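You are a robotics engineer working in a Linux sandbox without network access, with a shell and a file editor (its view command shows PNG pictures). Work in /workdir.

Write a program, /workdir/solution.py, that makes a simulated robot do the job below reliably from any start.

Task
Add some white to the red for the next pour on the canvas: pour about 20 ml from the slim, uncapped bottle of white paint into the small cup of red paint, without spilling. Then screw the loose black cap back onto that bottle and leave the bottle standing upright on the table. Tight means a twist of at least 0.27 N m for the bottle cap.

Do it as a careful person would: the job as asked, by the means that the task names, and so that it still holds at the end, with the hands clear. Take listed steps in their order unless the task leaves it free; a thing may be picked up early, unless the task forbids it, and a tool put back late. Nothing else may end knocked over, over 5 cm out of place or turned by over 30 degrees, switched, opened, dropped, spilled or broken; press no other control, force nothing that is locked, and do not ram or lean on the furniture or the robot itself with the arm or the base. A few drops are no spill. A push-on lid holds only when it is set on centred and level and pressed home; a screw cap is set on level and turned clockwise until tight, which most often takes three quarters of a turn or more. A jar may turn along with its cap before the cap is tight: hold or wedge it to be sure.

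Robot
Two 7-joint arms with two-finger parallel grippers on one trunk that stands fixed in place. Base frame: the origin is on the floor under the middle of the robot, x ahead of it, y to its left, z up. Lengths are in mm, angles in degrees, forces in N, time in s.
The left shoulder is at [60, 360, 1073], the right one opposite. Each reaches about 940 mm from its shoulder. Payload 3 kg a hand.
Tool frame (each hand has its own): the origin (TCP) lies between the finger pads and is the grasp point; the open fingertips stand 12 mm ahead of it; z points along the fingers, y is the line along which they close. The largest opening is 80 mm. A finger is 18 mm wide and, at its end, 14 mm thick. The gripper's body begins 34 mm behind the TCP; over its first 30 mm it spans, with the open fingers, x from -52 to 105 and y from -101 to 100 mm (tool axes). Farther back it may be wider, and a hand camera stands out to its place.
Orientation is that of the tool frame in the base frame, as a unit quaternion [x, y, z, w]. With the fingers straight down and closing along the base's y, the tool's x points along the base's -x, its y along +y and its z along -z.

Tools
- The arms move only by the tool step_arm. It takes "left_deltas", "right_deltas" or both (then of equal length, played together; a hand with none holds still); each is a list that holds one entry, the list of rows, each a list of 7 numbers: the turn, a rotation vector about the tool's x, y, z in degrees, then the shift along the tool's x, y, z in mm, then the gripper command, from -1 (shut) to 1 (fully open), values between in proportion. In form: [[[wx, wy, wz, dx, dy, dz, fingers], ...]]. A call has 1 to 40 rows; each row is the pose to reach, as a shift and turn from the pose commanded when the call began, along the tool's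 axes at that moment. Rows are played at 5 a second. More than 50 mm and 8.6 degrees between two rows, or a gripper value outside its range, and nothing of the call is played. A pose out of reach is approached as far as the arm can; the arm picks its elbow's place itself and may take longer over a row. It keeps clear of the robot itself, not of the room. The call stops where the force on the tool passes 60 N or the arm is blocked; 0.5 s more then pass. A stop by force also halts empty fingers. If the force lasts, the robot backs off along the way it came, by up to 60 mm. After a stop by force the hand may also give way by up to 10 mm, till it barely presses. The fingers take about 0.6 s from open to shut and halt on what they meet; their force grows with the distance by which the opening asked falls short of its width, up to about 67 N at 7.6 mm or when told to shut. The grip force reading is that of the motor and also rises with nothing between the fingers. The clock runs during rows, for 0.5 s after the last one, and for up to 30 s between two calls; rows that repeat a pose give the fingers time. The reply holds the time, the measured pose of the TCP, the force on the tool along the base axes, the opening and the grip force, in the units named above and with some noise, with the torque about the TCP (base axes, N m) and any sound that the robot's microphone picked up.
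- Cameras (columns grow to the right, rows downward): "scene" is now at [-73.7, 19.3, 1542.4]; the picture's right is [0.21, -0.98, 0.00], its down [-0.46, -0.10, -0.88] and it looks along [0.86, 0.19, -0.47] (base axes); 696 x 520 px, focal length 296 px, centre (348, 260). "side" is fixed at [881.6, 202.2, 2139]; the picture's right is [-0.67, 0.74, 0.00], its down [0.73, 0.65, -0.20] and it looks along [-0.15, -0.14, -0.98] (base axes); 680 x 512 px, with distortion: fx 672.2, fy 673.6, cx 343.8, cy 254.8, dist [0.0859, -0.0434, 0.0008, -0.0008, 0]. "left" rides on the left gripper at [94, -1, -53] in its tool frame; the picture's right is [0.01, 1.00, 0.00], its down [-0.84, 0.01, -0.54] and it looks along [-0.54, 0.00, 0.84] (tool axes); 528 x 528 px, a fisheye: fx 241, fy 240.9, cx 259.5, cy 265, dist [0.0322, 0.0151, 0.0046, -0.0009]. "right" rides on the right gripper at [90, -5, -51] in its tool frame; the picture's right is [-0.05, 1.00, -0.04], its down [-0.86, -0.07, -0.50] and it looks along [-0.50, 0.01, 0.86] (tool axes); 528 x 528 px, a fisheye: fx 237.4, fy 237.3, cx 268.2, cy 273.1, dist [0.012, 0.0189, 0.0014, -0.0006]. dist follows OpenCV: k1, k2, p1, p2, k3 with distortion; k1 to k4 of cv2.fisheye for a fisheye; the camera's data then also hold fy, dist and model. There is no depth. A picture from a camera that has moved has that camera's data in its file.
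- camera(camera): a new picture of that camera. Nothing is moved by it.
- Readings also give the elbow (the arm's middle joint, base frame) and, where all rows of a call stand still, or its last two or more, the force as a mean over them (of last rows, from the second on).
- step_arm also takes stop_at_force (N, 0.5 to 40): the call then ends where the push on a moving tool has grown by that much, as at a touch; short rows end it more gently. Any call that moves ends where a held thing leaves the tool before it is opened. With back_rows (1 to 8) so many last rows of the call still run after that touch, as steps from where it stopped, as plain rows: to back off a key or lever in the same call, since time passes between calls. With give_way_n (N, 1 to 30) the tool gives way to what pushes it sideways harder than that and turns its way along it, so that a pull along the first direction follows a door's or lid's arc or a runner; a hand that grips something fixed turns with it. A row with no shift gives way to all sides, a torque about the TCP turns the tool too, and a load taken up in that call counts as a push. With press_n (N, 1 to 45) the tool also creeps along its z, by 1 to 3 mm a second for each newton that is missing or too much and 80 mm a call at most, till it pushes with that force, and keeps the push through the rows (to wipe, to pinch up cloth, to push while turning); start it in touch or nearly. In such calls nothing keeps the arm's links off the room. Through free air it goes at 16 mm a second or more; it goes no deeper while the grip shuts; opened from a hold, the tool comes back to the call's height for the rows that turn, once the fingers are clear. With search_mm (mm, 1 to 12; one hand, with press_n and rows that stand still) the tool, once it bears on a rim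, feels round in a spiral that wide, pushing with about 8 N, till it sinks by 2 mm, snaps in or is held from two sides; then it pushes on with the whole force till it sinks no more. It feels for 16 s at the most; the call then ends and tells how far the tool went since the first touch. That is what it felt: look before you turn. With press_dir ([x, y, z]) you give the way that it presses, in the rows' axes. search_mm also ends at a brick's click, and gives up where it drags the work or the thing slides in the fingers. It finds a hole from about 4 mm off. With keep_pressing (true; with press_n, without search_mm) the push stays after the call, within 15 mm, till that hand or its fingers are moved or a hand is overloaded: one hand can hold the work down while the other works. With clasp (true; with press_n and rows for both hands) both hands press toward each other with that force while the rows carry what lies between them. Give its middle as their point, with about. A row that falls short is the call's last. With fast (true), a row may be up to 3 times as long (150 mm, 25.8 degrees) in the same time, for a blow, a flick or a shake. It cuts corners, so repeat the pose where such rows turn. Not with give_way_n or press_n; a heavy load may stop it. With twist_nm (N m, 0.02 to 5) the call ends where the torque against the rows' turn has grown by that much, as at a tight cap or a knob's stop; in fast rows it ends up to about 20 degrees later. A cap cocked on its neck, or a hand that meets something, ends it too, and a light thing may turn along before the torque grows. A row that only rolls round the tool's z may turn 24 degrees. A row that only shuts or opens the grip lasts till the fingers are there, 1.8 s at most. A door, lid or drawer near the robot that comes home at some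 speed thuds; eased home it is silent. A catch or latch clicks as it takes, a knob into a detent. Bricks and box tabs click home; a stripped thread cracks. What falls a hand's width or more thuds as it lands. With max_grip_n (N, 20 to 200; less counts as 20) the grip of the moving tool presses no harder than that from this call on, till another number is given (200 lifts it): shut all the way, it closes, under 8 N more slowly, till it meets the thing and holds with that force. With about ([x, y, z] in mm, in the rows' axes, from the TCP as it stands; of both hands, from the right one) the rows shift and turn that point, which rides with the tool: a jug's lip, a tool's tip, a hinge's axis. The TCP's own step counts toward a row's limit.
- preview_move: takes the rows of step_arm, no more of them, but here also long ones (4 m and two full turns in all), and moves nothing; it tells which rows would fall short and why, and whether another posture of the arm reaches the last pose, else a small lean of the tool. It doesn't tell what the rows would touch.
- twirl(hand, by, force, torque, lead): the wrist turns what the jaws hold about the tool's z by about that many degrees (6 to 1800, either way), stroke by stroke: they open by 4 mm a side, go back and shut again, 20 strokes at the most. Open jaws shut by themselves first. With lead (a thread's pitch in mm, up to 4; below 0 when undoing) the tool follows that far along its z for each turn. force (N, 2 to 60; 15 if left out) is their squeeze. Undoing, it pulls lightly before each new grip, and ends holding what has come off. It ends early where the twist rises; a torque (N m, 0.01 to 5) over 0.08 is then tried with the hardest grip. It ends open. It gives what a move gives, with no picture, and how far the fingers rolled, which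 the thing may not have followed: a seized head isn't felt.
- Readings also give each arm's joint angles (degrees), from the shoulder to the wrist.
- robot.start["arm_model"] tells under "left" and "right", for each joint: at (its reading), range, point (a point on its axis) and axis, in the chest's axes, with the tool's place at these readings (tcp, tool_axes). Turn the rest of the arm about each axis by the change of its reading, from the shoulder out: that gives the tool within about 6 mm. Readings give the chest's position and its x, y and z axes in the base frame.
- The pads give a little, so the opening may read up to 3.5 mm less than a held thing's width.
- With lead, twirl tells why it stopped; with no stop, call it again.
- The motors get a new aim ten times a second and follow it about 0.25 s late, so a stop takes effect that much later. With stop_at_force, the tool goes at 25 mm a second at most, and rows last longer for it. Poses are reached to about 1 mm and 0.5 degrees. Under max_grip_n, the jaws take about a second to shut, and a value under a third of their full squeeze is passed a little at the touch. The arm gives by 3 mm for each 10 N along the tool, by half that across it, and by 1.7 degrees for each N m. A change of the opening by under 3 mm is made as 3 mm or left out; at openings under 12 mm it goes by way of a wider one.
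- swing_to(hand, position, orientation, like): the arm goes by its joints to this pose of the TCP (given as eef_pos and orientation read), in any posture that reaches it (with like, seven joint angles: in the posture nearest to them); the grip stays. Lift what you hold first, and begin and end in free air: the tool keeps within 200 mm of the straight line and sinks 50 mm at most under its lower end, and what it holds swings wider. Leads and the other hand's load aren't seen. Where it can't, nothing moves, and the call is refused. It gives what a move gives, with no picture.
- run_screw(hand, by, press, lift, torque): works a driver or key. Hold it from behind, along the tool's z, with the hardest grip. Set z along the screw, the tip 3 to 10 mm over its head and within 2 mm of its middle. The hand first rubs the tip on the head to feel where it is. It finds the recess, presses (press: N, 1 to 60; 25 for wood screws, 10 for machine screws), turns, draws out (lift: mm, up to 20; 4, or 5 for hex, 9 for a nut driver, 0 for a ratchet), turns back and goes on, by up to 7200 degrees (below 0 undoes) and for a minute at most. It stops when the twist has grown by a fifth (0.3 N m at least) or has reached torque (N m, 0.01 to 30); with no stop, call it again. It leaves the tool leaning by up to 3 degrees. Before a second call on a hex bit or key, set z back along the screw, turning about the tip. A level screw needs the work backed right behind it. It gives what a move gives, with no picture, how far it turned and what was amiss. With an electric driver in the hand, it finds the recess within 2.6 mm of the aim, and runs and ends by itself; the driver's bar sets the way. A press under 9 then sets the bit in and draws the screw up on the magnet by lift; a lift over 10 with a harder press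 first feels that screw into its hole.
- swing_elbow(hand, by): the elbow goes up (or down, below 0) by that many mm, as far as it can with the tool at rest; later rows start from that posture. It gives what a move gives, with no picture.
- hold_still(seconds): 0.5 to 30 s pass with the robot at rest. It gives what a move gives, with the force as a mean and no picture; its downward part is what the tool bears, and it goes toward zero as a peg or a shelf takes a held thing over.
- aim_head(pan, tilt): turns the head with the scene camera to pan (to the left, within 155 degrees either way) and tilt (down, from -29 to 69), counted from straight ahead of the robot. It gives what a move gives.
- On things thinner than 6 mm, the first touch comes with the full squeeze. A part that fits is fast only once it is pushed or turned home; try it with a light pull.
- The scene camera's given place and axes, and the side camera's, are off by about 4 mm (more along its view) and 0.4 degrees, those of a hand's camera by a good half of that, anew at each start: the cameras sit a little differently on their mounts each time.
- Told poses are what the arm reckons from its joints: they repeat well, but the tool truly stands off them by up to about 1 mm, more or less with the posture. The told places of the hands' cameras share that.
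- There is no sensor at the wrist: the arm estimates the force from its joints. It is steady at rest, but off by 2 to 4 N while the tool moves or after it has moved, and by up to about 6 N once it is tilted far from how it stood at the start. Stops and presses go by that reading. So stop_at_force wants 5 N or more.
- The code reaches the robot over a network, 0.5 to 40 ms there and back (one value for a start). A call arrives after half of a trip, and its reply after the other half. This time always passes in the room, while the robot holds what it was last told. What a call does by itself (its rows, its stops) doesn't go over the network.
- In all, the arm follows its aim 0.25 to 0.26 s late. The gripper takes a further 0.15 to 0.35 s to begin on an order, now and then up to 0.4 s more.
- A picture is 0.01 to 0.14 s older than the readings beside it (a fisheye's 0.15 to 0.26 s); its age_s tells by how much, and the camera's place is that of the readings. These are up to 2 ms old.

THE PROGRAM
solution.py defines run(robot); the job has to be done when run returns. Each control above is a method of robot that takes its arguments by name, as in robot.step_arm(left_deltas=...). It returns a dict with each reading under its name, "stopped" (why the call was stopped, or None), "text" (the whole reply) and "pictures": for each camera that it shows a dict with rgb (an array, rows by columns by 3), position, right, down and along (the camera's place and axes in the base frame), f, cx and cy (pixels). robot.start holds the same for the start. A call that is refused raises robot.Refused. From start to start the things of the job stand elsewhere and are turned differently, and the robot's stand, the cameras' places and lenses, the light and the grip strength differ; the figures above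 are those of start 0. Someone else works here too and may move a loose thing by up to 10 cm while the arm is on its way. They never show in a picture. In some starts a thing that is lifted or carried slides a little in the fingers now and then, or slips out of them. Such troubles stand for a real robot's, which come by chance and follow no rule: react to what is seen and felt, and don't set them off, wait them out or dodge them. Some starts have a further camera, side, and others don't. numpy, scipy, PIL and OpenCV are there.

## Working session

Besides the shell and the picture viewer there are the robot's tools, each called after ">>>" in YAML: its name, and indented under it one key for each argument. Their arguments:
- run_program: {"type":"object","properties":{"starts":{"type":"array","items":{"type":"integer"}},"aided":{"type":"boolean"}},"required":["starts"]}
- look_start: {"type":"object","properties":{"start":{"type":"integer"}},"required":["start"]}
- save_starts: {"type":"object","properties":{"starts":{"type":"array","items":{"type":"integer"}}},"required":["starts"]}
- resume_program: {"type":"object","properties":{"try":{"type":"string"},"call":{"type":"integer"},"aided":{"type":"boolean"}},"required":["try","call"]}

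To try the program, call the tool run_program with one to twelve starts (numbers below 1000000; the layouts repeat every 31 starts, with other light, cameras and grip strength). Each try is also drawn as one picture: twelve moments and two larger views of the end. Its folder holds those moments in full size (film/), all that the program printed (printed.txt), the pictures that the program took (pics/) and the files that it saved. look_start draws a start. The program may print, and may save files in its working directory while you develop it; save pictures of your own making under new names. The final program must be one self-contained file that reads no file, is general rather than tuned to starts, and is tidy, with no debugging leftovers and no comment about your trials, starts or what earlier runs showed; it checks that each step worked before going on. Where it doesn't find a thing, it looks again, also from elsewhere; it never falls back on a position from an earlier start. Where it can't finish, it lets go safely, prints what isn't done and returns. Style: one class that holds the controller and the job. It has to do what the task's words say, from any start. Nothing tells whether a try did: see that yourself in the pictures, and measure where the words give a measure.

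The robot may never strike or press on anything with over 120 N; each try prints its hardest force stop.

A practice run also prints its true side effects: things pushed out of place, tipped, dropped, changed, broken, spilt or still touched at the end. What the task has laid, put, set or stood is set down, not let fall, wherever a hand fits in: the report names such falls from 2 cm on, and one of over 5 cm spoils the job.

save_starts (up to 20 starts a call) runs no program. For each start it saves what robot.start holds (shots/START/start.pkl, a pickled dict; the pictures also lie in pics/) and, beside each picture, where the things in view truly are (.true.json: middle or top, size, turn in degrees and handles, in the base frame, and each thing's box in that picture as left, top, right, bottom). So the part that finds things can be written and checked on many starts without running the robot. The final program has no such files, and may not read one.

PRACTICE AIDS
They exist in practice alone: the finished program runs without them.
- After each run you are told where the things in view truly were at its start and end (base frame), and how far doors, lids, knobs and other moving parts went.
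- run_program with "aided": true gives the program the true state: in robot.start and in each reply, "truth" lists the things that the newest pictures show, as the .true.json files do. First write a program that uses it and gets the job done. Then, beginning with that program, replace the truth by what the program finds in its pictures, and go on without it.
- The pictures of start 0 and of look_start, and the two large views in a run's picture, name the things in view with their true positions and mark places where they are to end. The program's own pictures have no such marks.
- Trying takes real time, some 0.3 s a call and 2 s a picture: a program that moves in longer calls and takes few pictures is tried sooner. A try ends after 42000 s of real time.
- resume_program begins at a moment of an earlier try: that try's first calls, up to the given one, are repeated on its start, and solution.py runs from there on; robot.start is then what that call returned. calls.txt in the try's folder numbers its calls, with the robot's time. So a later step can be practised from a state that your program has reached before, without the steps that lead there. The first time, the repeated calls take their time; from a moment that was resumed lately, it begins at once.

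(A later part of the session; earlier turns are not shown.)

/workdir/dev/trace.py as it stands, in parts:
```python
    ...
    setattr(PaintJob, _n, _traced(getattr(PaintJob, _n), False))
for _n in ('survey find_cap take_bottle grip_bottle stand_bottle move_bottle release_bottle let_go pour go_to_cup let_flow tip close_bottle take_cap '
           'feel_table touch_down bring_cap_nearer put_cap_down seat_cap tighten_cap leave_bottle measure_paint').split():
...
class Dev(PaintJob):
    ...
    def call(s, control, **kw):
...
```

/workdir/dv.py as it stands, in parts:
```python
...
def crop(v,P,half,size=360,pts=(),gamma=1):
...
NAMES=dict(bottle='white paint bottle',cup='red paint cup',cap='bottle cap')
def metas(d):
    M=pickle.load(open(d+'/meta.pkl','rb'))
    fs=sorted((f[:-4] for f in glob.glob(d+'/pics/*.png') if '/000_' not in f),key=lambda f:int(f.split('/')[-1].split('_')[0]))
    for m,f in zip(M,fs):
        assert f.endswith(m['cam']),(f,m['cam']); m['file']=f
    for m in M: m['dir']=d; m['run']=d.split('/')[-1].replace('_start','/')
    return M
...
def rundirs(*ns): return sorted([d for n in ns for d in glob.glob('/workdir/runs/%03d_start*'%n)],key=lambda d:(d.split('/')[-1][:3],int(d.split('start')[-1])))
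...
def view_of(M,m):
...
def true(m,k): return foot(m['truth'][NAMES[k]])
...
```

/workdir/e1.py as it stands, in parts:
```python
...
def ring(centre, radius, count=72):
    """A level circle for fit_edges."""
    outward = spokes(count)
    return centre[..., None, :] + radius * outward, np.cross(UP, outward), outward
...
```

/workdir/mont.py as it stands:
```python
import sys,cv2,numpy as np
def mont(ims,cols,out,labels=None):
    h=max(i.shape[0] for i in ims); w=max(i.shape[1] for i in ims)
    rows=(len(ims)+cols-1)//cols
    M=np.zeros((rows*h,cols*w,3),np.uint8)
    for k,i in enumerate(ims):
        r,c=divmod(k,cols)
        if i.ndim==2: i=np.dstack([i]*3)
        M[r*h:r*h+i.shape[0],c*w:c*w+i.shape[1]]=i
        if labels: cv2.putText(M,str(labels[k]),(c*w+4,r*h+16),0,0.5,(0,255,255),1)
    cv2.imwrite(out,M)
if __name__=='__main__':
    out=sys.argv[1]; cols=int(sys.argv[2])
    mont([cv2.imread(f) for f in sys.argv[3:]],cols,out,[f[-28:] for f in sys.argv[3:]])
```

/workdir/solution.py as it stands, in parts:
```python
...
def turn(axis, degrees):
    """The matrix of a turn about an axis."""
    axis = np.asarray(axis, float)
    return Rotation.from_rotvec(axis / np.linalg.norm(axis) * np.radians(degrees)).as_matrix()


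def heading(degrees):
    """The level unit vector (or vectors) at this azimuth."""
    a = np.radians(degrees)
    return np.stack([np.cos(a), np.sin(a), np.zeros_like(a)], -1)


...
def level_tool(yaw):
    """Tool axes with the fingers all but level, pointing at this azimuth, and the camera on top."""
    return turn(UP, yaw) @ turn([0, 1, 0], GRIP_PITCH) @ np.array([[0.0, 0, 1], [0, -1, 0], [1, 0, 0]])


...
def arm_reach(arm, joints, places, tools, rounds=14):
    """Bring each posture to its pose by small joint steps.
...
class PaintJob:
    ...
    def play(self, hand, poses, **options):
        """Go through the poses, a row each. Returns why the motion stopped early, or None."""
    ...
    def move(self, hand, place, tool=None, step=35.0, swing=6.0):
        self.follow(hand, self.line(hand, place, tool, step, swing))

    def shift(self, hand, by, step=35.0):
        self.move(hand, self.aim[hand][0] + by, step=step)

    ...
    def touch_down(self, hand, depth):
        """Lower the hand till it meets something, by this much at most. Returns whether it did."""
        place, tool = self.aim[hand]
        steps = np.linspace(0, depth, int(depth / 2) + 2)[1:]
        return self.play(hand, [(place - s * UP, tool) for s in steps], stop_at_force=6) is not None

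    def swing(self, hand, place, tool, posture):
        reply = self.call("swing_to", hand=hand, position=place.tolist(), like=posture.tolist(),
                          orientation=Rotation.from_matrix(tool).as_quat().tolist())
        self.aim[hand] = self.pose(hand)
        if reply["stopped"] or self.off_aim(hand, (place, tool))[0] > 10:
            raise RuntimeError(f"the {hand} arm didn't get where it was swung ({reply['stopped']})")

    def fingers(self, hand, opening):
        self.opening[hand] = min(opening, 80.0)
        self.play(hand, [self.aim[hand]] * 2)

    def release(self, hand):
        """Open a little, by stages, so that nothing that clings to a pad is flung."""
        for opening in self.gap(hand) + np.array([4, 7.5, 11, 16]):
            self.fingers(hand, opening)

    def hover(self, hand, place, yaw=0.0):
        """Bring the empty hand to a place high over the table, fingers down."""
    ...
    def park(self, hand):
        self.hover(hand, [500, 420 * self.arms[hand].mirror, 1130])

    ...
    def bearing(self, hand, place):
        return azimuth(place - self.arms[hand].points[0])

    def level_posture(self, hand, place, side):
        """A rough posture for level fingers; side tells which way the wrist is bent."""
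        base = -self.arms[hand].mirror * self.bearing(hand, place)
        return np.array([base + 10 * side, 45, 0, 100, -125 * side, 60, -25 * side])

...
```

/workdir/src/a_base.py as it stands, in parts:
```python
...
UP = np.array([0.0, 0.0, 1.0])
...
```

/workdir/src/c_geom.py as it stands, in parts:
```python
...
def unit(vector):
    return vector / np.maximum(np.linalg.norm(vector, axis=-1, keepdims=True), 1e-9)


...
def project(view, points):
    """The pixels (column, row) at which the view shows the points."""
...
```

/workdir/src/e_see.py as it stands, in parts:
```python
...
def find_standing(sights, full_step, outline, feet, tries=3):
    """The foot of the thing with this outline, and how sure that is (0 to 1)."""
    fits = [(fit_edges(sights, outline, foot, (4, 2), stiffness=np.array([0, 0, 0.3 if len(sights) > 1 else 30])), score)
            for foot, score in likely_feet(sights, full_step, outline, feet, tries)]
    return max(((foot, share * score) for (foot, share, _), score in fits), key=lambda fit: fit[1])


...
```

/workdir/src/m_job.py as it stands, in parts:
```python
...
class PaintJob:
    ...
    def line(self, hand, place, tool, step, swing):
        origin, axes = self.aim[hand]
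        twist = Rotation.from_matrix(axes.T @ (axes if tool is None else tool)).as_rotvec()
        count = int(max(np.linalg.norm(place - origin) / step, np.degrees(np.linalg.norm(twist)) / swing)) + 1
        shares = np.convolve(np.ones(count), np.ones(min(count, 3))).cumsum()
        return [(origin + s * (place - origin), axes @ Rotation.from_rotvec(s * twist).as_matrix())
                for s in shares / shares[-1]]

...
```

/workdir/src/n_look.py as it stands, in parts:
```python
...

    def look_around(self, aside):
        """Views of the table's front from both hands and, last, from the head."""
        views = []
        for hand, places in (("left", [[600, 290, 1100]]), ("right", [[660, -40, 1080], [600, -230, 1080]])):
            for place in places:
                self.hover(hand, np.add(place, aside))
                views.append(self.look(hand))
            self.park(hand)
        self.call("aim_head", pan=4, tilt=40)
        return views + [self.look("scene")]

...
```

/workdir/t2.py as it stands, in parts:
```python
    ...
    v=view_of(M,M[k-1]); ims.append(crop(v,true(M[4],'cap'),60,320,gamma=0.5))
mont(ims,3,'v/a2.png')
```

>>> run_program:
  starts: [0,2,3,4,7,11,12,16,20,22,25,27]
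  aided: true

```text
start 0: the program ran to its end; ended at 366 s after 242 calls; force stops 0; side effects: none; picture: runs/020_start0/film.png
truly, at the start (base frame, mm): white paint bottle middle [876.0, 222.0, 881.0], turned -102.0 degrees; red paint cup middle [675.0, 129.0, 831.0], turned 165.0 degrees; bottle cap middle [799.0, -122.0, 812.0], turned -59.0 degrees; scale tare button middle [944.0, -165.0, 823.0], slid to -0.0 (shut 0.0, open 2.0)
truly, at the end (base frame, mm): white paint bottle middle [737.0, -231.0, 881.0], turned -128.0 degrees; red paint cup middle [675.0, 129.0, 831.0], turned 165.0 degrees; bottle cap middle [737.0, -231.0, 953.0], turned -47.0 degrees
truly, parts that move: scale tare button slides from 0 (shut) to 2 (open) mm: -0 at the start, -0 to -0 on the way, -0 at the end; spray bottle trigger turns from 0 (shut) to 20 (open) degrees: -0 at the start, -0 to -0 on the way, -0 at the end; orange pot lid turns from 0 (shut) to 130 (open) degrees: -0 at the start, -0 to -0 on the way, -0 at the end
Done: about 20 ml poured, the cap is tight and the bottle stands.

start 2: the program ran to its end; ended at 240 s after 208 calls; force stops 0; side effects: none; picture: runs/020_start2/film.png
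truly, at the start (base frame, mm): white paint bottle middle [828.0, 34.0, 879.0], turned 110.0 degrees; red paint cup middle [752.0, 157.0, 829.0], turned -95.0 degrees; bottle cap middle [745.0, -256.0, 811.0], turned -66.0 degrees
truly, at the end (base frame, mm): white paint bottle middle [711.0, 1.0, 879.0], turned 84.0 degrees; red paint cup middle [752.0, 157.0, 829.0], turned -95.0 degrees
truly, parts that move: scale tare button slides from 0 (shut) to 2 (open) mm: -0 at the start, -0 to -0 on the way, -0 at the end; spray bottle trigger turns from 0 (shut) to 20 (open) degrees: -0 at the start, -0 to -0 on the way, -0 at the end; orange pot lid turns from 0 (shut) to 130 (open) degrees: -0 at the start, -0 to -0 on the way, -0 at the end
Done: about 21 ml poured, the cap is tight and the bottle stands.

start 3: the program ran to its end; ended at 250 s after 192 calls; force stops 0; side effects: none; picture: runs/020_start3/film.png
truly, at the start (base frame, mm): white paint bottle middle [762.0, -169.0, 870.0], turned -5.0 degrees; red paint cup middle [869.0, -4.0, 820.0], turned -41.0 degrees
truly, at the end (base frame, mm): white paint bottle middle [770.0, -46.0, 870.0], turned 0.0 degrees; red paint cup middle [869.0, -4.0, 820.0], turned -41.0 degrees
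truly, parts that move: scale tare button slides from 0 (shut) to 2 (open) mm: -0 at the start, -0 to -0 on the way, -0 at the end; spray bottle trigger turns from 0 (shut) to 20 (open) degrees: -0 at the start, -0 to -0 on the way, -0 at the end; orange pot lid turns from 0 (shut) to 130 (open) degrees: -0 at the start, -0 to -0 on the way, -0 at the end
Done: about 18 ml poured, the cap is tight and the bottle stands.

start 4: the program ran to its end; ended at 367 s after 244 calls; force stops 0; side effects: none; picture: runs/020_start4/film.png
truly, at the start (base frame, mm): white paint bottle middle [759.0, 28.0, 880.0], turned 160.0 degrees; red paint cup middle [885.0, 422.0, 830.0], turned -152.0 degrees
truly, at the end (base frame, mm): white paint bottle middle [785.0, -90.0, 880.0], turned 158.0 degrees; red paint cup middle [885.0, 422.0, 830.0], turned -152.0 degrees
truly, parts that move: scale tare button slides from 0 (shut) to 2 (open) mm: -0 at the start, -0 to -0 on the way, -0 at the end; orange pot lid turns from 0 (shut) to 130 (open) degrees: -0 at the start, -0 to -0 on the way, -0 at the end
Done: about 18 ml poured, the cap is tight and the bottle stands.

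start 7: the program ran to its end; ended at 513 s after 466 calls; force stops 0; side effects: none; picture: runs/020_start7/film.png
truly, at the start (base frame, mm): white paint bottle middle [716.0, -233.0, 870.0], turned 72.0 degrees; red paint cup middle [903.0, 112.0, 819.0], turned -150.0 degrees
truly, at the end (base frame, mm): white paint bottle middle [715.0, -233.0, 870.0], turned 69.0 degrees; red paint cup middle [903.0, 112.0, 819.0], turned -150.0 degrees
truly, parts that move: scale tare button slides from 0 (shut) to 2 (open) mm: -0 at the start, -0 to -0 on the way, -0 at the end
Setback in pouring the white paint: too little paint comes out of the bottle
Setback in pouring the white paint: too little paint comes out of the bottle
Setback in pouring the white paint: too little paint comes out of the bottle
Not done: pouring the white paint, screwing the cap on, leaving the bottle standing (about 15 ml poured).

start 11: the program ran to its end; ended at 242 s after 202 calls; force stops 0; side effects: none; picture: runs/020_start11/film.png
truly, at the start (base frame, mm): white paint bottle middle [710.0, 51.0, 871.0], turned 130.0 degrees; red paint cup middle [793.0, 80.0, 821.0], turned 126.0 degrees; bottle cap middle [765.0, -193.0, 803.0], turned -153.0 degrees; scale tare button middle [883.0, -123.0, 814.0], slid to -0.0 (shut 0.0, open 2.0)
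truly, at the end (base frame, mm): white paint bottle middle [738.0, -15.0, 871.0], turned 148.0 degrees; red paint cup middle [793.0, 80.0, 821.0], turned 126.0 degrees
truly, parts that move: scale tare button slides from 0 (shut) to 2 (open) mm: -0 at the start, -0 to -0 on the way, -0 at the end; spray bottle trigger turns from 0 (shut) to 20 (open) degrees: -0 at the start, -0 to -0 on the way, -0 at the end; orange pot lid turns from 0 (shut) to 130 (open) degrees: -0 at the start, -0 to -0 on the way, -0 at the end
Done: about 20 ml poured, the cap is tight and the bottle stands.

start 12: the program ran to its end; ended at 360 s after 262 calls; force stops 0; side effects: none; picture: runs/020_start12/film.png
truly, at the start (base frame, mm): white paint bottle middle [808.0, 111.0, 875.0], turned -19.0 degrees; red paint cup middle [765.0, 22.0, 824.0], turned -166.0 degrees
truly, at the end (base frame, mm): white paint bottle middle [783.0, -164.0, 875.0], turned -29.0 degrees; red paint cup middle [765.0, 22.0, 824.0], turned -166.0 degrees; bottle cap middle [783.0, -164.0, 947.0], turned -18.0 degrees
truly, parts that move: scale tare button slides from 0 (shut) to 2 (open) mm: -0 at the start, -0 to -0 on the way, -0 at the end; spray bottle trigger turns from 0 (shut) to 20 (open) degrees: -0 at the start, -0 to -0 on the way, -0 at the end; orange pot lid turns from 0 (shut) to 130 (open) degrees: -0 at the start, -0 to -0 on the way, -0 at the end
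Done: about 18 ml poured, the cap is tight and the bottle stands.

start 16: the program ran to its end; ended at 254 s after 215 calls; force stops 0; side effects: none; picture: runs/020_start16/film.png
truly, at the start (base frame, mm): white paint bottle middle [755.0, -153.0, 868.0], turned -56.0 degrees; red paint cup middle [837.0, 156.0, 818.0], turned -58.0 degrees; green-tipped stir stick middle [919.0, 23.0, 839.0], turned 122.0 degrees; bottle cap middle [768.0, -226.0, 799.0], turned -77.0 degrees; green paint cup middle [931.0, 3.0, 818.0], turned -80.0 degrees
truly, at the end (base frame, mm): white paint bottle middle [741.0, 0.0, 868.0], turned -43.0 degrees; red paint cup middle [837.0, 156.0, 818.0], turned -58.0 degrees
truly, parts that move: scale tare button slides from 0 (shut) to 2 (open) mm: -0 at the start, -0 to -0 on the way, -0 at the end; spray bottle trigger turns from 0 (shut) to 20 (open) degrees: -0 at the start, -0 to -0 on the way, -0 at the end
Done: about 21 ml poured, the cap is tight and the bottle stands.

start 20: the program ran to its end; ended at 301 s after 230 calls; force stops 0; side effects: none; picture: runs/020_start20/film.png
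truly, at the start (base frame, mm): white paint bottle middle [848.0, 112.0, 879.0], turned 119.0 degrees; red paint cup middle [832.0, 350.0, 829.0], turned -48.0 degrees; bottle cap middle [856.0, -118.0, 810.0], turned -26.0 degrees
truly, at the end (base frame, mm): white paint bottle middle [782.0, -90.0, 879.0], turned 111.0 degrees; red paint cup middle [832.0, 350.0, 829.0], turned -48.0 degrees
truly, parts that move: scale tare button slides from 0 (shut) to 2 (open) mm: -0 at the start, -0 to -0 on the way, -0 at the end; spray bottle trigger turns from 0 (shut) to 20 (open) degrees: -0 at the start, -0 to -0 on the way, -0 at the end; orange pot lid turns from 0 (shut) to 130 (open) degrees: -0 at the start, -0 to -0 on the way, -0 at the end
Done: about 20 ml poured, the cap is tight and the bottle stands.

start 22: the program ran to its end; ended at 230 s after 188 calls; force stops 0; side effects: none; picture: runs/020_start22/film.png
truly, at the start (base frame, mm): white paint bottle middle [799.0, 94.0, 874.0], turned -133.0 degrees; red paint cup middle [776.0, 346.0, 824.0], turned 155.0 degrees; bottle cap middle [780.0, -131.0, 805.0], turned -71.0 degrees
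truly, at the end (base frame, mm): white paint bottle middle [724.0, 30.0, 874.0], turned -136.0 degrees; red paint cup middle [776.0, 346.0, 824.0], turned 155.0 degrees
truly, parts that move: scale tare button slides from 0 (shut) to 2 (open) mm: -0 at the start, -0 to -0 on the way, -0 at the end; spray bottle trigger turns from 0 (shut) to 20 (open) degrees: -0 at the start, -0 to -0 on the way, -0 at the end
Done: about 20 ml poured, the cap is tight and the bottle stands.

start 25: the program ran to its end; ended at 309 s after 234 calls; force stops 0; side effects: none; picture: runs/020_start25/film.png
truly, at the start (base frame, mm): white paint bottle middle [875.0, 30.0, 883.0], turned 160.0 degrees; red paint cup middle [726.0, 195.0, 833.0], turned -147.0 degrees; bottle cap middle [833.0, -131.0, 815.0], turned -108.0 degrees
truly, at the end (base frame, mm): white paint bottle middle [782.0, -90.0, 883.0], turned 153.0 degrees; red paint cup middle [726.0, 195.0, 833.0], turned -147.0 degrees
truly, parts that move: scale tare button slides from 0 (shut) to 2 (open) mm: -0 at the start, -0 to -0 on the way, -0 at the end; orange pot lid turns from 0 (shut) to 130 (open) degrees: -0 at the start, -0 to -0 on the way, -0 at the end; spray bottle trigger turns from 0 (shut) to 20 (open) degrees: -0 at the start, -0 to -0 on the way, -0 at the end
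Done: about 18 ml poured, the cap is tight and the bottle stands.

start 27: the program ran to its end; ended at 246 s after 205 calls; force stops 0; side effects: none; picture: runs/020_start27/film.png
truly, at the start (base frame, mm): white paint bottle middle [778.0, -66.0, 872.0], turned 60.0 degrees; red paint cup middle [769.0, 34.0, 821.0], turned 58.0 degrees; bottle cap middle [786.0, -261.0, 803.0], turned -90.0 degrees
truly, at the end (base frame, mm): white paint bottle middle [740.0, -90.0, 872.0], turned 48.0 degrees; red paint cup middle [769.0, 34.0, 821.0], turned 58.0 degrees; bottle cap middle [740.0, -90.0, 944.0], turned -41.0 degrees
truly, parts that move: scale tare button slides from 0 (shut) to 2 (open) mm: -0 at the start, -0 to -0 on the way, -0 at the end; spray bottle trigger turns from 0 (shut) to 20 (open) degrees: -0 at the start, -0 to -0 on the way, -0 at the end; orange pot lid turns from 0 (shut) to 130 (open) degrees: -0 at the start, -0 to -0 on the way, -0 at the end
Done: about 23 ml poured, the cap is tight and the bottle stands.
```

```bash
cd /workdir; cat > pl.py <<'E'
import sys,re,glob
for d in sorted(glob.glob('/workdir/runs/%03d_start*'%int(sys.argv[1])),key=lambda d:int(d.split('start')[-1])):
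    if len(sys.argv)>2 and d.split('start')[-1] not in sys.argv[2:]: continue
    out=[];real=''
    for l in open(d+'/log.txt'):
        m=re.search(r'> tip .*\} (\S+) ',l)
        if m: out.append('<%d>'%float(m.group(1)))
        m=re.search(r'= paint_depth (\S+)',l)
        if m: out.append('%.1f'%float(m.group(1)) if m.group(1)!='None' else 'None')
        if ' real ' in l: real=l.split()[-1]
    print(d.split('start')[-1],'real',real,' '.join(out)[:700])
E
python pl.py 20
```

```text
0 real 1870.57 <60> 21.7 <84> 22.1 <87> 22.2 22.2 <88> 22.3 22.2 <89> 22.3 22.2 <90> 22.3 22.2 <91> 22.3 22.3 <92> 22.3 22.3 <93> 22.4 22.4 <94> 23.0 22.5 <95> 22.0 21.6 <96> 20.8 21.0 <97> 19.6 18.4 <98> 17.5 17.0 <99> 15.7 <60> 14.6 <0>
2 real 1814.60 <60> 21.2 <84> 21.9 <87> 22.0 22.0 <88> 22.0 22.1 <89> 22.1 22.1 <90> 22.1 22.1 <91> 22.2 22.1 <92> 22.2 22.2 <93> 22.2 22.3 <94> 22.3 22.3 <95> 22.3 22.3 <96> 22.3 22.4 <97> 23.9 23.5 <98> 22.8 21.9 <99> 21.6 20.6 <100> 19.7 19.4 <101> 18.0 18.2 <102> 17.0 17.0 <103> 16.0 15.9 15.0 <60> 13.9 <0>
3 real 1701.46 <60> 21.8 <84> 22.5 <87> 22.5 <88> 22.5 22.5 <89> 22.5 22.5 <90> 22.4 22.4 <91> 22.4 22.4 <92> 22.4 22.4 <93> 22.4 22.4 <94> 22.5 22.4 <95> 22.5 22.5 <96> 22.9 22.8 <97> 21.3 20.7 <98> 20.4 19.2 <99> 18.4 18.1 <100> 16.5 16.2 <60> 15.4 <0>
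4 real 1824.18 <60> 21.3 <84> 22.0 <87> 22.2 22.2 <88> 22.1 <89> 22.2 <90> 22.4 22.3 <91> 22.3 22.3 <92> 22.4 22.4 <93> 22.3 22.4 <94> 22.4 22.4 <95> 22.6 22.1 <96> 22.2 21.8 <97> 21.2 20.8 <98> 20.1 18.8 <99> 18.2 17.8 <100> 16.9 15.8 <60> 14.9 <0>
7 real 3453.92 <60> 21.4 <84> 22.2 <87> 22.4 22.3 <88> 22.3 22.1 <89> 22.3 22.2 <90> 22.3 22.3 <91> 22.3 22.4 <92> 22.3 22.4 <93> 22.4 22.3 <94> 22.4 22.4 <95> 22.4 22.3 <96> 22.4 23.0 <97> 22.6 21.2 <98> 20.4 20.1 <99> 19.0 18.1 <100> 16.3 <60> 15.8 <84> 16.2 <99> 16.6 16.8 <100> 16.7 16.5 <101> 16.7 16.6 <102> 16.7 16.6 <103> 16.7 16.8 <104> 16.9 16.9 <105> 16.9 17.0 <106> 17.1 17.0 <107> 17.0 17.0 <108> 17.1 16.9 <109> 16.8 16.7 <110> 17.1 17.1 <111> 17.1 17.2 <112> <60> 16.2 <84> 16.8 <111> 17.2 17.0 <112> <60> 16.2 <84> 16.8 <111> 17.0 17.1 <112> <60> <60> 16.0 <84> 16.7 <111> 17.2 17.1 <112> <60> 16.1 <84> 16.7 <111> 17.1 17.2 <112> <60> 16.1 <84> 16.7 <111> 17.1 17.1 <112> <60> 16.2 <84> 16.7 <111> 
11 real 1653.02 <60> 21.4 <84> 22.3 <87> 22.4 22.4 <88> 22.4 22.4 <89> 22.3 22.4 <90> 22.3 22.3 <91> 22.4 22.4 <92> 22.4 22.4 <93> 22.4 22.4 <94> 22.4 22.4 <95> 22.4 22.4 <96> 22.4 22.2 <97> 22.3 22.0 <98> 21.5 20.5 <99> 20.1 18.9 <100> 18.0 17.8 <101> 16.6 16.2 15.6 <60> 14.2 <0>
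12 real 1923.44 <60> 21.4 <84> 22.1 <87> 22.2 <88> 22.2 <89> 22.1 <90> 22.1 22.1 <91> 22.0 22.1 <92> 22.2 22.1 <93> 22.1 22.1 <94> 22.2 22.1 <95> 22.7 22.6 <96> 22.3 21.8 <97> 20.9 20.6 <98> 19.5 18.8 <99> 18.1 17.7 <100> 16.6 15.8 <60> 14.8 <0>
16 real 1440.85 <60> 21.3 <84> 21.9 <87> 22.0 <88> 22.0 22.0 <89> 22.0 <90> 22.1 22.0 <91> 22.0 22.1 <92> 22.0 22.0 <93> 22.1 22.1 <94> 22.1 22.1 <95> 22.1 22.1 <96> 22.0 22.0 <97> 22.1 21.9 <98> 21.6 20.8 <99> 19.8 19.0 <100> 18.1 17.6 <101> 16.7 16.3 15.9 15.4 <60> 13.9 <0>
20 real 1762.99 <60> 21.2 <84> 22.1 <87> 22.1 22.1 <88> 22.1 22.1 <89> 22.2 22.2 <90> 22.2 22.2 <91> 22.2 22.3 <92> 22.2 22.2 <93> 22.2 22.2 <94> 23.5 23.4 <95> 22.7 23.1 <96> 21.5 22.1 <97> 20.6 19.1 <98> 18.4 18.2 <99> 16.9 16.0 <60> 14.1 <0>
22 real 1643.76 <60> 21.7 <84> 22.3 <87> 22.4 22.4 <88> 22.4 22.4 <89> 22.4 22.4 <90> 22.2 22.4 <91> 22.3 22.4 <92> 22.4 22.3 <93> 22.4 22.4 <94> 22.5 22.5 <95> 23.6 23.1 <96> 22.7 21.6 <97> 20.0 20.9 <98> 18.8 18.2 18.4 <99> 16.8 15.8 <60> 14.5 <0>
25 real 1848.79 <60> 21.4 <84> 22.1 <87> 22.2 22.1 <88> 22.3 22.3 <89> 22.3 <90> 22.3 22.2 <91> 22.4 22.3 <92> 22.3 22.3 <93> 22.3 22.4 <94> 22.5 22.5 <95> 23.6 23.5 <96> 22.6 22.6 <97> 21.7 21.1 <98> 20.5 20.0 <99> 18.9 17.9 <100> 16.6 16.3 15.3 <60> 15.1 <0>
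27 real 1903.02 <60> 21.8 <84> 22.1 <87> 22.1 <88> 22.2 <89> 22.1 22.2 <90> 22.1 22.1 <91> 22.1 22.1 <92> 22.1 22.1 <93> 22.2 22.2 <94> 23.6 22.9 <95> 22.4 22.4 <96> 22.0 21.4 <97> 20.5 19.7 <98> 17.6 17.1 17.3 <99> 15.9 <60> 15.9 <84> 14.2 <98> 15.9 15.4 <99> 16.6 15.4 <100> 14.9 13.4 <60> 13.7 <0>
```

```bash
cd /workdir && W=120 ./lg 20 7 "pic|> tip|> let_flow|> measure" | sed 's/{[^}]*}//; s/cup\[.*//; s/left \[[^]]*\]//; s/bottle\[[^]]*\]//' | sed -n '38,135p' | awk '{printf "%s | ", $0} END {print ""}' | cut -c1-3000; cat > t9.py <<'E'
from dv import *
M=metas('/workdir/runs/020_start7')
P=[m for m in M if m['tag']=='see_paint']
t=[m['truth'][NAMES['bottle']]['tilt'] for m in P]; print(t[:70])
k=[i for i,x in enumerate(t) if x<65]
sel=[k[1]-3,k[1]-1,k[1],k[1]+1,k[1]+4,k[2]-1]
mont([cv2.imread(P[i]['file']+'.png')[60:500,110:528] for i in sel],3,'v/a1.png',[t[i] for i in sel])
E
python t9.py
```

```text
83 84.3 pic 28 r358  51  t92  | 83 84.3 > tip  93 2 | 86 86.4 pic 29 r387  51  t93  | 88 87.5 pic 30 r390  51  t93  | 88 87.5 > tip  94 2 | 91 89.5 pic 31 r418  51  t94  | 93 90.7 pic 32 r421  51  t94  | 93 90.7 > tip  95 2 | 96 92.6 pic 33 r453  51  t95  | 98 93.8 pic 34 r456  51  t95  | 98 93.8 > tip  96 2 | 101 95.7 pic 35 r527  51  t96  | 103 96.9 pic 36 r588  51  t96  | 103 96.9 > tip  97 2 | 106 98.9 pic 37 r685  51  t97  | 108 100.1 pic 38 r745  51  t97  | 108 100.1 > tip  98 2 | 111 102 pic 39 r842  51  t98  | 113 103.2 pic 40 r904  51  t98  | 113 103.2 > tip  99 2 | 116 105.1 pic 41 r1003  51  t99  | 118 106.3 pic 42 r1065  50.90  t99  | 118 106.3 > tip  100 2 | 121 108.2 pic 43 r1162  50.90  t100  | 121 108.2 > tip  60 8 | 123 112.2 > measure_paint | 125 113.2 pic 44 r1289  50.90  t60  | 125 113.2 > let_flow  4.25 | 125 113.2 > tip  84 4 | 128 116.3 pic 45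 r1338  50.90  t84  | 128 116.3 > tip  99 3 | 131 119.3 pic 46 r1402  50.90  t99  | 133 120.5 pic 47 r1405  50.90  t99  | 133 120.5 > tip  100 2 | 136 122.4 pic 48 r1442  50.90  t100  | 138 123.6 pic 49 r1466  50.90  t100  | 138 123.6 > tip  101 2 | 141 125.5 pic 50 r1498  50.90  t101  | 143 126.7 pic 51 r1515  50.90  t101  | 143 126.7 > tip  102 2 | 146 128.8 pic 52 r1544  50.90  t102  | 148 130 pic 53 r1559  50.90  t102  | 148 130 > tip  103 2 | 151 131.9 pic 54 r1583  50.90  t103  | 153 133.1 pic 55 r1597  50.90  t103  | 153 133.1 > tip  104 2 | 156 135 pic 56 r1620  50.90  t104  | 158 136.2 pic 57 r1633  50.90  t104  | 158 136.2 > tip  105 2 | 161 138.2 pic 58 r1653  50.90  t105  | 163 139.4 pic 59 r1666  50.70  t105  | 163 139.4 > tip  106 2 | 166 141.3 pic 60 r1686  50.70  t106  | 168 142.5 pic 61 r1699  50.70  t106  | 168 142.5 > tip  107 2 | 171 144.4 pic 62 r1717  50.70  t107  | 173 145.6 pic 63 r1728  50.70  t107  | 173 145.6 > tip  108 2 | 176 147.5 pic 64 r1747  50.70  t108  | 178 148.7 pic 65 r1758  50.70  t108  | 178 148.7 > tip  109 2 | 181 150.7 pic 66 r1775  50.70  t109  | 183 151.9 pic 67 r1785  50.70  t109  | 183 151.9 > tip  110 2 | 186 153.8 pic 68 r1802  50.70  t110  | 188 155 pic 69 r1812  50.60  t110  | 188 155 > tip  111 2 | 191 156.9 pic 70 r1827  50.60  t111  | 193 158.1 pic 71 r1830  50.60  t111  | 193 158.1 > tip  112 2 | 194 159 > tip  60 8 | 196 163.1 > measure_paint | 198 164.1 pic 72 r1869  50.60  t60  | 198 164.1 > let_flow  5.32 | 198 164.1 > tip  84 4 | 201 167.2 pic 73 r1894  50.60  t84  | 201 167.2 > tip  111 3 | 204 171 pic 74 r1922  50.60  t111  | 206 172.2 pic 75 r1931  50.60  t111  | 206 172.2 > tip  112 2 | 207 173.1 > tip  60 8 | 209 177 > measure_paint | 211 178.1 pic 76 r1971  50.60  t60  | 211 178.1 > let_flow  5.44 | 211 178.1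 > tip  84 4 | 214 181.2 pic 77 r1991  50.60  t84  | 214 181.2 > tip  111 3 | 217 184.9 pic 78 r2020  50.60  t111  | 219 186.1 pic 79 r2030  50.60  t111  | 219 186.1 > tip  112 2 | 220 187 > tip  60 8 | 233 211.5 pic 80 r2170  66.60  t0  | 240 223.8 pic 81 r2180  79.50  t0  | 244 229.6 pic 82 r2184 right [660.3 -40.1
[60, 84, 87, 87, 88, 88, 89, 89, 90, 90, 91, 91, 92, 92, 93, 93, 94, 94, 95, 95, 96, 96, 97, 97, 98, 98, 99, 99, 100, 60, 84, 99, 99, 100, 100, 101, 101, 102, 102, 103, 103, 104, 104, 105, 105, 106, 106, 107, 107, 108, 108, 109, 109, 110, 110, 111, 111, 60, 84, 111, 111, 60, 84, 111, 111, 60, 84, 111, 111, 61]
```

View /workdir/v/a1.png

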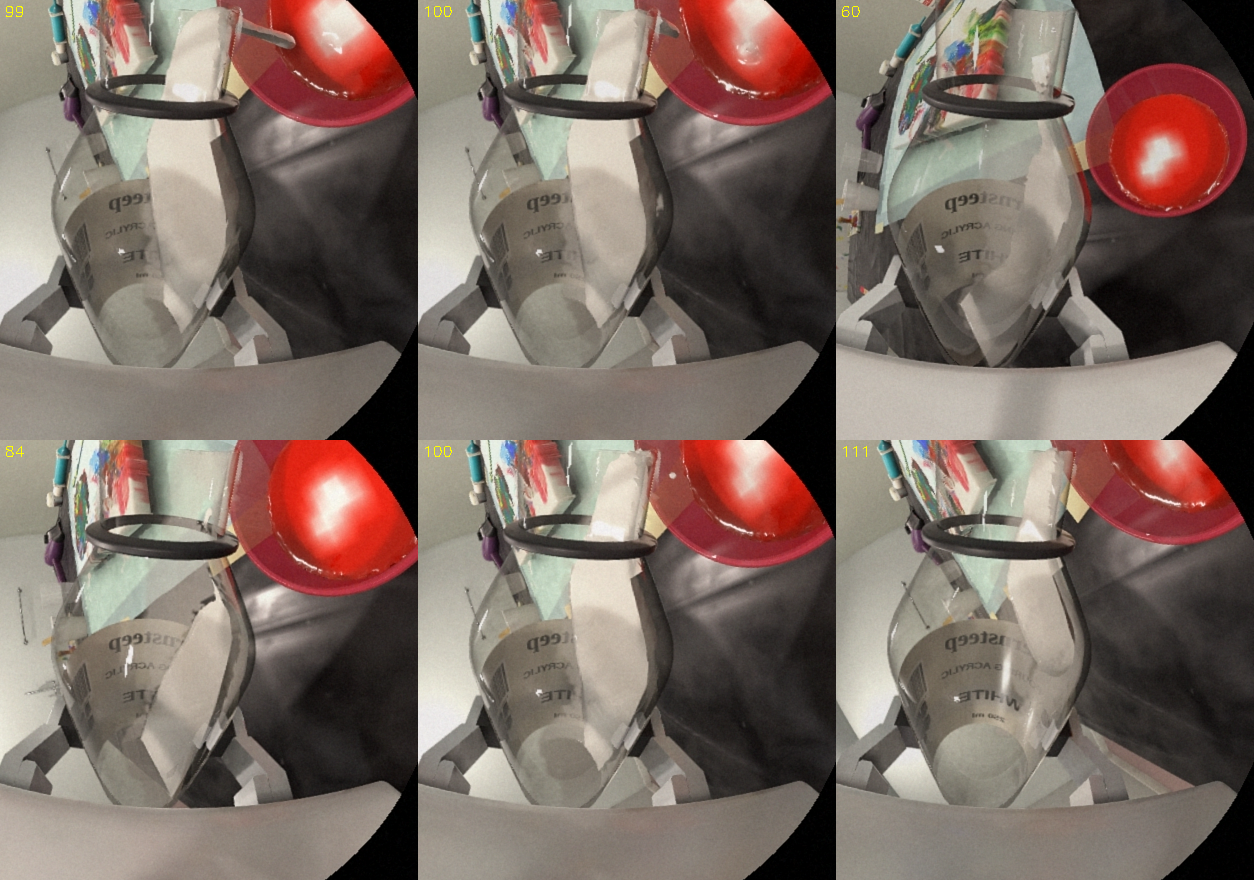

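```bash
cd /workdir && cat > t10.py <<'E'
from dv import *
ims=[];lab=[]
for s in (7,2,3,16,27,22):
    M=metas(f'/workdir/runs/020_start{s}')
    S=[m for m in M if m['tag']=='sight_bottle']
    for m in (S[1],S[4] if s==7 else S[-1]):
        v=view_of(M,m); b=true(m,'bottle'); b,_=find_standing([(v,v.white)],30,bottle_outline,b[None],1)
        ims.append(crop(v,b+35*UP,60,300,[ring(b+h*UP,25.7,24)[0] for h in (10,20,30,40)],gamma=0.7)); lab.append(s)
mont(ims,4,'v/a1.png',lab)
E
python t10.py
```

```text
(no output)
```

View /workdir/v/a1.png

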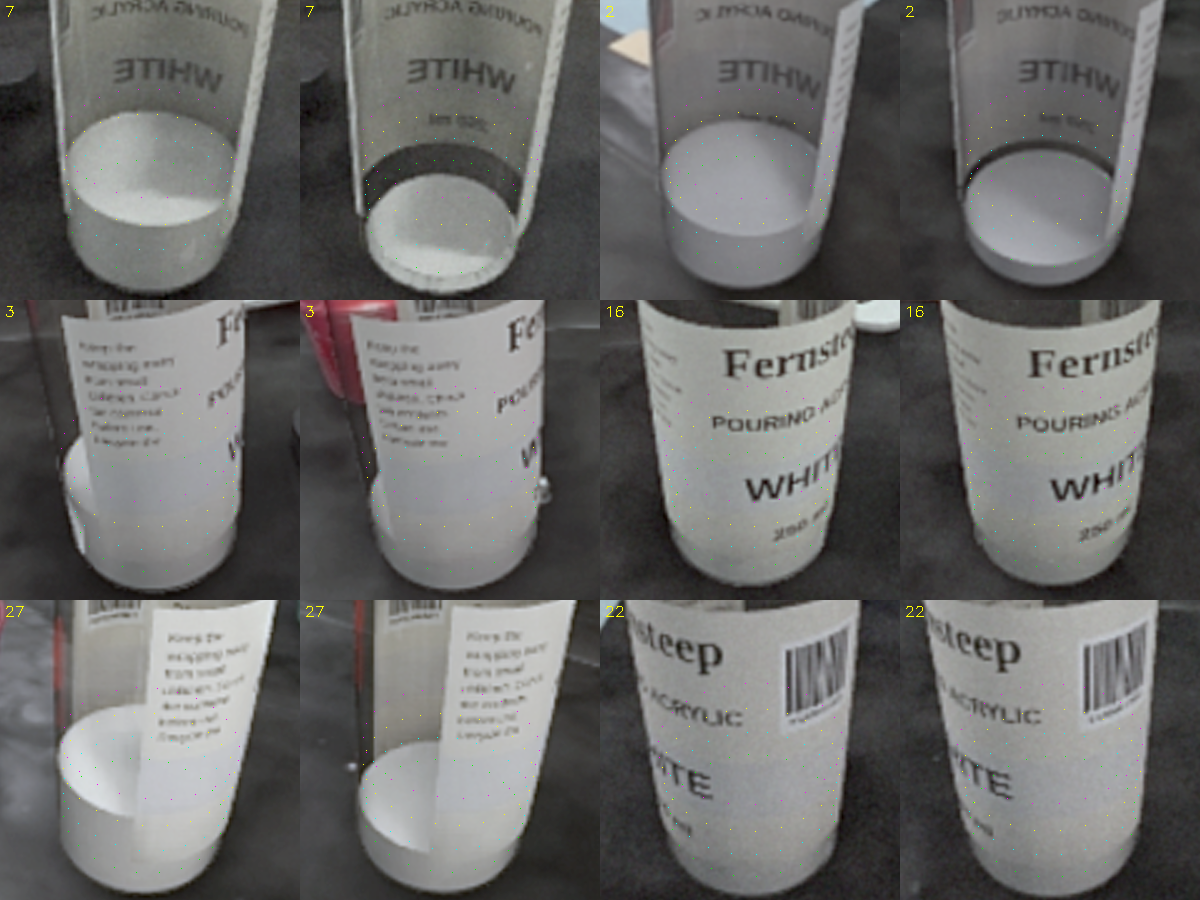

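```bash
cd /workdir && cat > t11.py <<'E'
from dv import *
ims=[];lab=[]
for s in (7,2,27):
    M=metas(f'/workdir/runs/020_start{s}')
    S=[m for m in M if m['tag']=='sight_bottle']
    for m in (S[1],S[4] if s==7 else S[-1]):
        v=view_of(M,m); b=true(m,'bottle'); b,_=find_standing([(v,v.white)],30,bottle_outline,b[None],1)
        im=crop(v,b+22*UP,42,400,gamma=0.7); u=project(v,b+22*UP); k=400/84
        d=unit((v.place-b)*[1,1,0])
        for h in range(0,45,5):
            for sg,col,dx in ((1,(0,255,0),-1),(-1,(0,0,255),1)):
                q=(project(v,b+h*UP+sg*25.7*d)-u)*k+200; q=tuple(int(round(x)) for x in q)
                cv2.line(im,q,(q[0]+dx*10,q[1]),col,1); cv2.putText(im,str(h),(q[0]+(12 if dx>0 else -30),q[1]+4),0,0.35,col,1)
        ims.append(im); lab.append(s)
mont([ims[i] for i in (0,2,4,1,3,5)],3,'v/a1.png',[lab[i] for i in (0,2,4,1,3,5)])
M=metas('/workdir/runs/020_start7'); ims=[]
S=[m for m in M if m['tag']=='look_around' and m['cam']=='right']
P=[m for m in M if m['tag']=='go_to_cup']
for m in (S[0],S[2],P[0],P[1]):
    v=view_of(M,m); ims.append(crop(v,true(m,'cup')+35*UP,45 if m['cam']=='right' else 75,300))
mont(ims,4,'v/a2.png')
E
python t11.py
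```

```text
Traceback (most recent call last):
  File "/workdir/t11.py", line 19, in <module>
    for m in (S[0],S[2],P[0],P[1]):
              ~^^^
IndexError: list index out of range
```

View /workdir/v/a1.png

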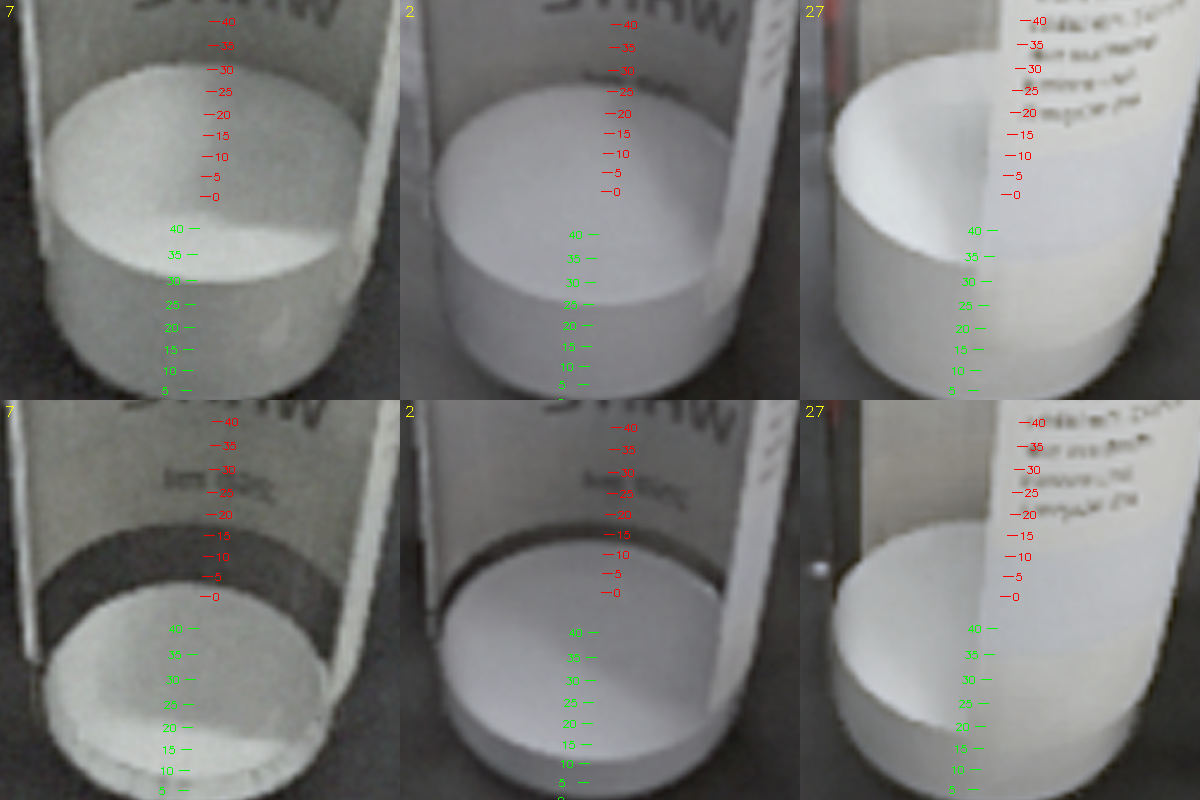

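View /workdir/v/a2.png

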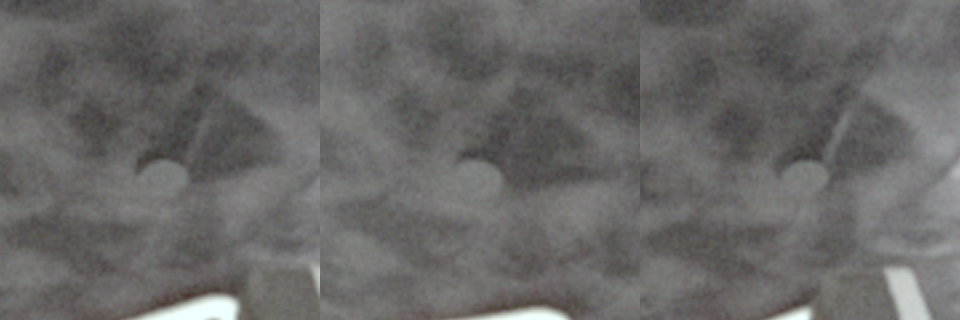

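```bash
cd /workdir && cat > t12.py <<'E'
from dv import *
M=metas('/workdir/runs/020_start7'); ims=[]
S=[m for m in M if m['tag']=='survey' and m['cam']=='right']
P=[m for m in M if m['tag']=='go_to_cup']
for m in (S[0],S[2],S[4],P[0],P[1],P[2]):
    v=view_of(M,m); ims.append(crop(v,true(m,'cup')+35*UP,45 if m['cam']=='right' else 75,330))
mont(ims,3,'v/b1.png')
print(list(M[-1]['truth'])); print([t for n,t in M[-1]['truth'].items() if 'scale' in n])
E
python t12.py; W=200 ./lg 20 7 "heard|sound|hold_still" | head
```

```text
['white paint bottle', 'red paint cup', 'bottle cap', 'green-tipped stir stick', 'green paint cup', 'scale tare button', 'sponge', 'scale', 'blue-tipped stir stick', 'blue paint cup', 'yellow-tipped stir stick', 'yellow paint cup', 'wet canvas']
[{'name': 'scale tare button', 'centre': [971.0, -263.0, 812.0], 'handles': [[971.0, -263.0, 814.0]], 'moves': 'slides', 'axis': [0.0, 0.0, -1.0], 'now': -0.0, 'shut_open': [0.0, 2.0]}, {'name': 'scale', 'centre': [1056.0, -207.0, 802.0], 'size': [170.0, 220.0, 18.0], 'yaw': -89.0, 'tilt': 0, 'foot_top_z': [793.0, 811.0]}]
```

View /workdir/v/b1.png

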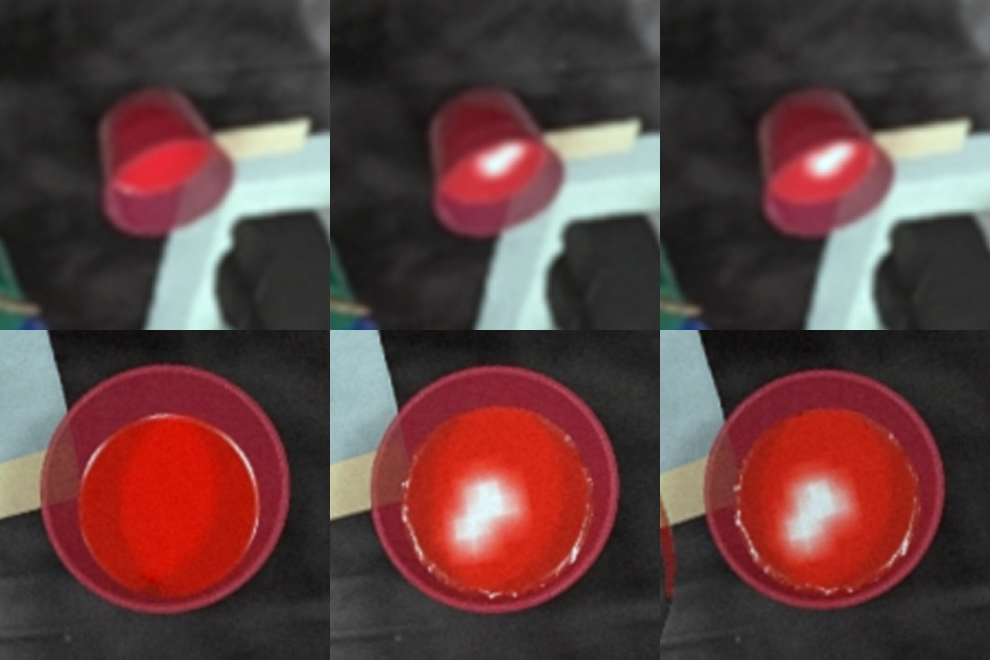

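```bash
cd /workdir && cat > dev/weigh.py <<'E'

def run(robot):
    s = Dev(robot); h = 'right'
    def pic(cam): s.call('hold_still', seconds=1.5); s.call('camera', camera=cam)
    ft = lambda n: np.array([*s.T[n]['centre'][:2], s.T[n]['foot_top_z'][0]], float)
    s.park('left'); s.hover(h, (680, -150, 1080)); pic(h); s.call('aim_head', pan=0, tilt=40); pic('scene')
    sc = s.T['scale']; s.table = ft(NAMES['cup'])[2]
    ax = heading(sc['yaw'] + 90); ax = ax * np.sign(ax[0])
    spot = np.array([*sc['centre'][:2], sc['foot_top_z'][1]]) - 60 * ax
    print(sc, spot)
    for name, height, pitch, opening in (('bottle', 70, 4, 40), ('cup', 36, 24, 56)):
        b = ft(NAMES[name]); s.bottle, s.cup = ft(NAMES['bottle']), ft(NAMES['cup'])
        tool = lambda p, bend: turn(UP, s.bearing(h, p) - bend) @ turn([0, 1, 0], pitch - 4) @ level_tool(0)
        R = tool(b, 20); g = b + height * UP; pre = g - 70 * R[:, 2]
        q, _ = arm_reach(s.arms[h], s.level_posture(h, g, 1)[None], (pre + 200 * UP)[None], R[None], 30)
        if name == 'bottle': s.swing(h, pre + 200 * UP, R, q[0])
        else: s.move(h, pre + 200 * UP, R)
        s.move(h, pre); s.move(h, g, step=15); s.fingers(h, opening); s.shift(h, 60 * UP, step=10); pic(h)
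        R2 = tool(spot, 14)
        s.play(h, s.line(h, spot + (height + 40) * UP, R2, 15, 3)); s.touch_down(h, 50); s.release(h); s.fingers(h, 80)
        g2 = s.aim[h][0]
        s.shift(h, -70 * R2[:, 2], step=15); s.stack.append('W' + name); pic(h); s.stack.pop()
        if name == 'bottle':
            s.move(h, g2, step=15); s.fingers(h, opening); s.shift(h, 40 * UP, step=10)
            away = np.array([790, -290, s.table]); R3 = tool(away, 20)
            s.move(h, away + (height + 60) * UP, R3, step=20); s.touch_down(h, 70); s.release(h); s.fingers(h, 80)
            s.shift(h, -80 * R3[:, 2], step=15); s.shift(h, 200 * UP)
E
cat src/*.py dev/trace.py dev/weigh.py > solution.py; tail -2 runs/020_start11/calls.txt | cut -c1-150; python - <<'E'
from dv import *
for d in rundirs(20):
    t=metas(d)[-1]['truth']; print(d[-8:],t['scale']['centre'],t['scale']['yaw'],int(np.hypot(t['scale']['centre'][0]-60,t['scale']['centre'][1]+360)), int(np.hypot(t[NAMES['cup']]['centre'][0]-60,t[NAMES['cup']]['centre'][1]+360)))
E
```

```text
201 239.1 s step_arm
202 242.1 s swing_to
0_start0 [1026.0, -105.0, 813.0] -86.0 999 785
0_start2 [980.0, -285.0, 812.0] -101.0 923 863
0_start3 [1002.0, -246.0, 802.0] -80.0 948 883
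0_start4 [1102.0, 9.0, 812.0] -134.0 1105 1136
0_start7 [1056.0, -207.0, 802.0] -89.0 1007 966
_start11 [984.0, -135.0, 804.0] -129.0 951 854
_start12 [1045.0, -91.0, 807.0] -75.0 1021 801
_start16 [992.0, -207.0, 800.0] -118.0 944 932
_start20 [1108.0, -102.0, 811.0] -89.0 1079 1048
_start22 [1043.0, -157.0, 806.0] -106.0 1003 1005
_start25 [1055.0, -106.0, 816.0] -101.0 1026 866
_start27 [987.0, -223.0, 804.0] -103.0 937 811
```

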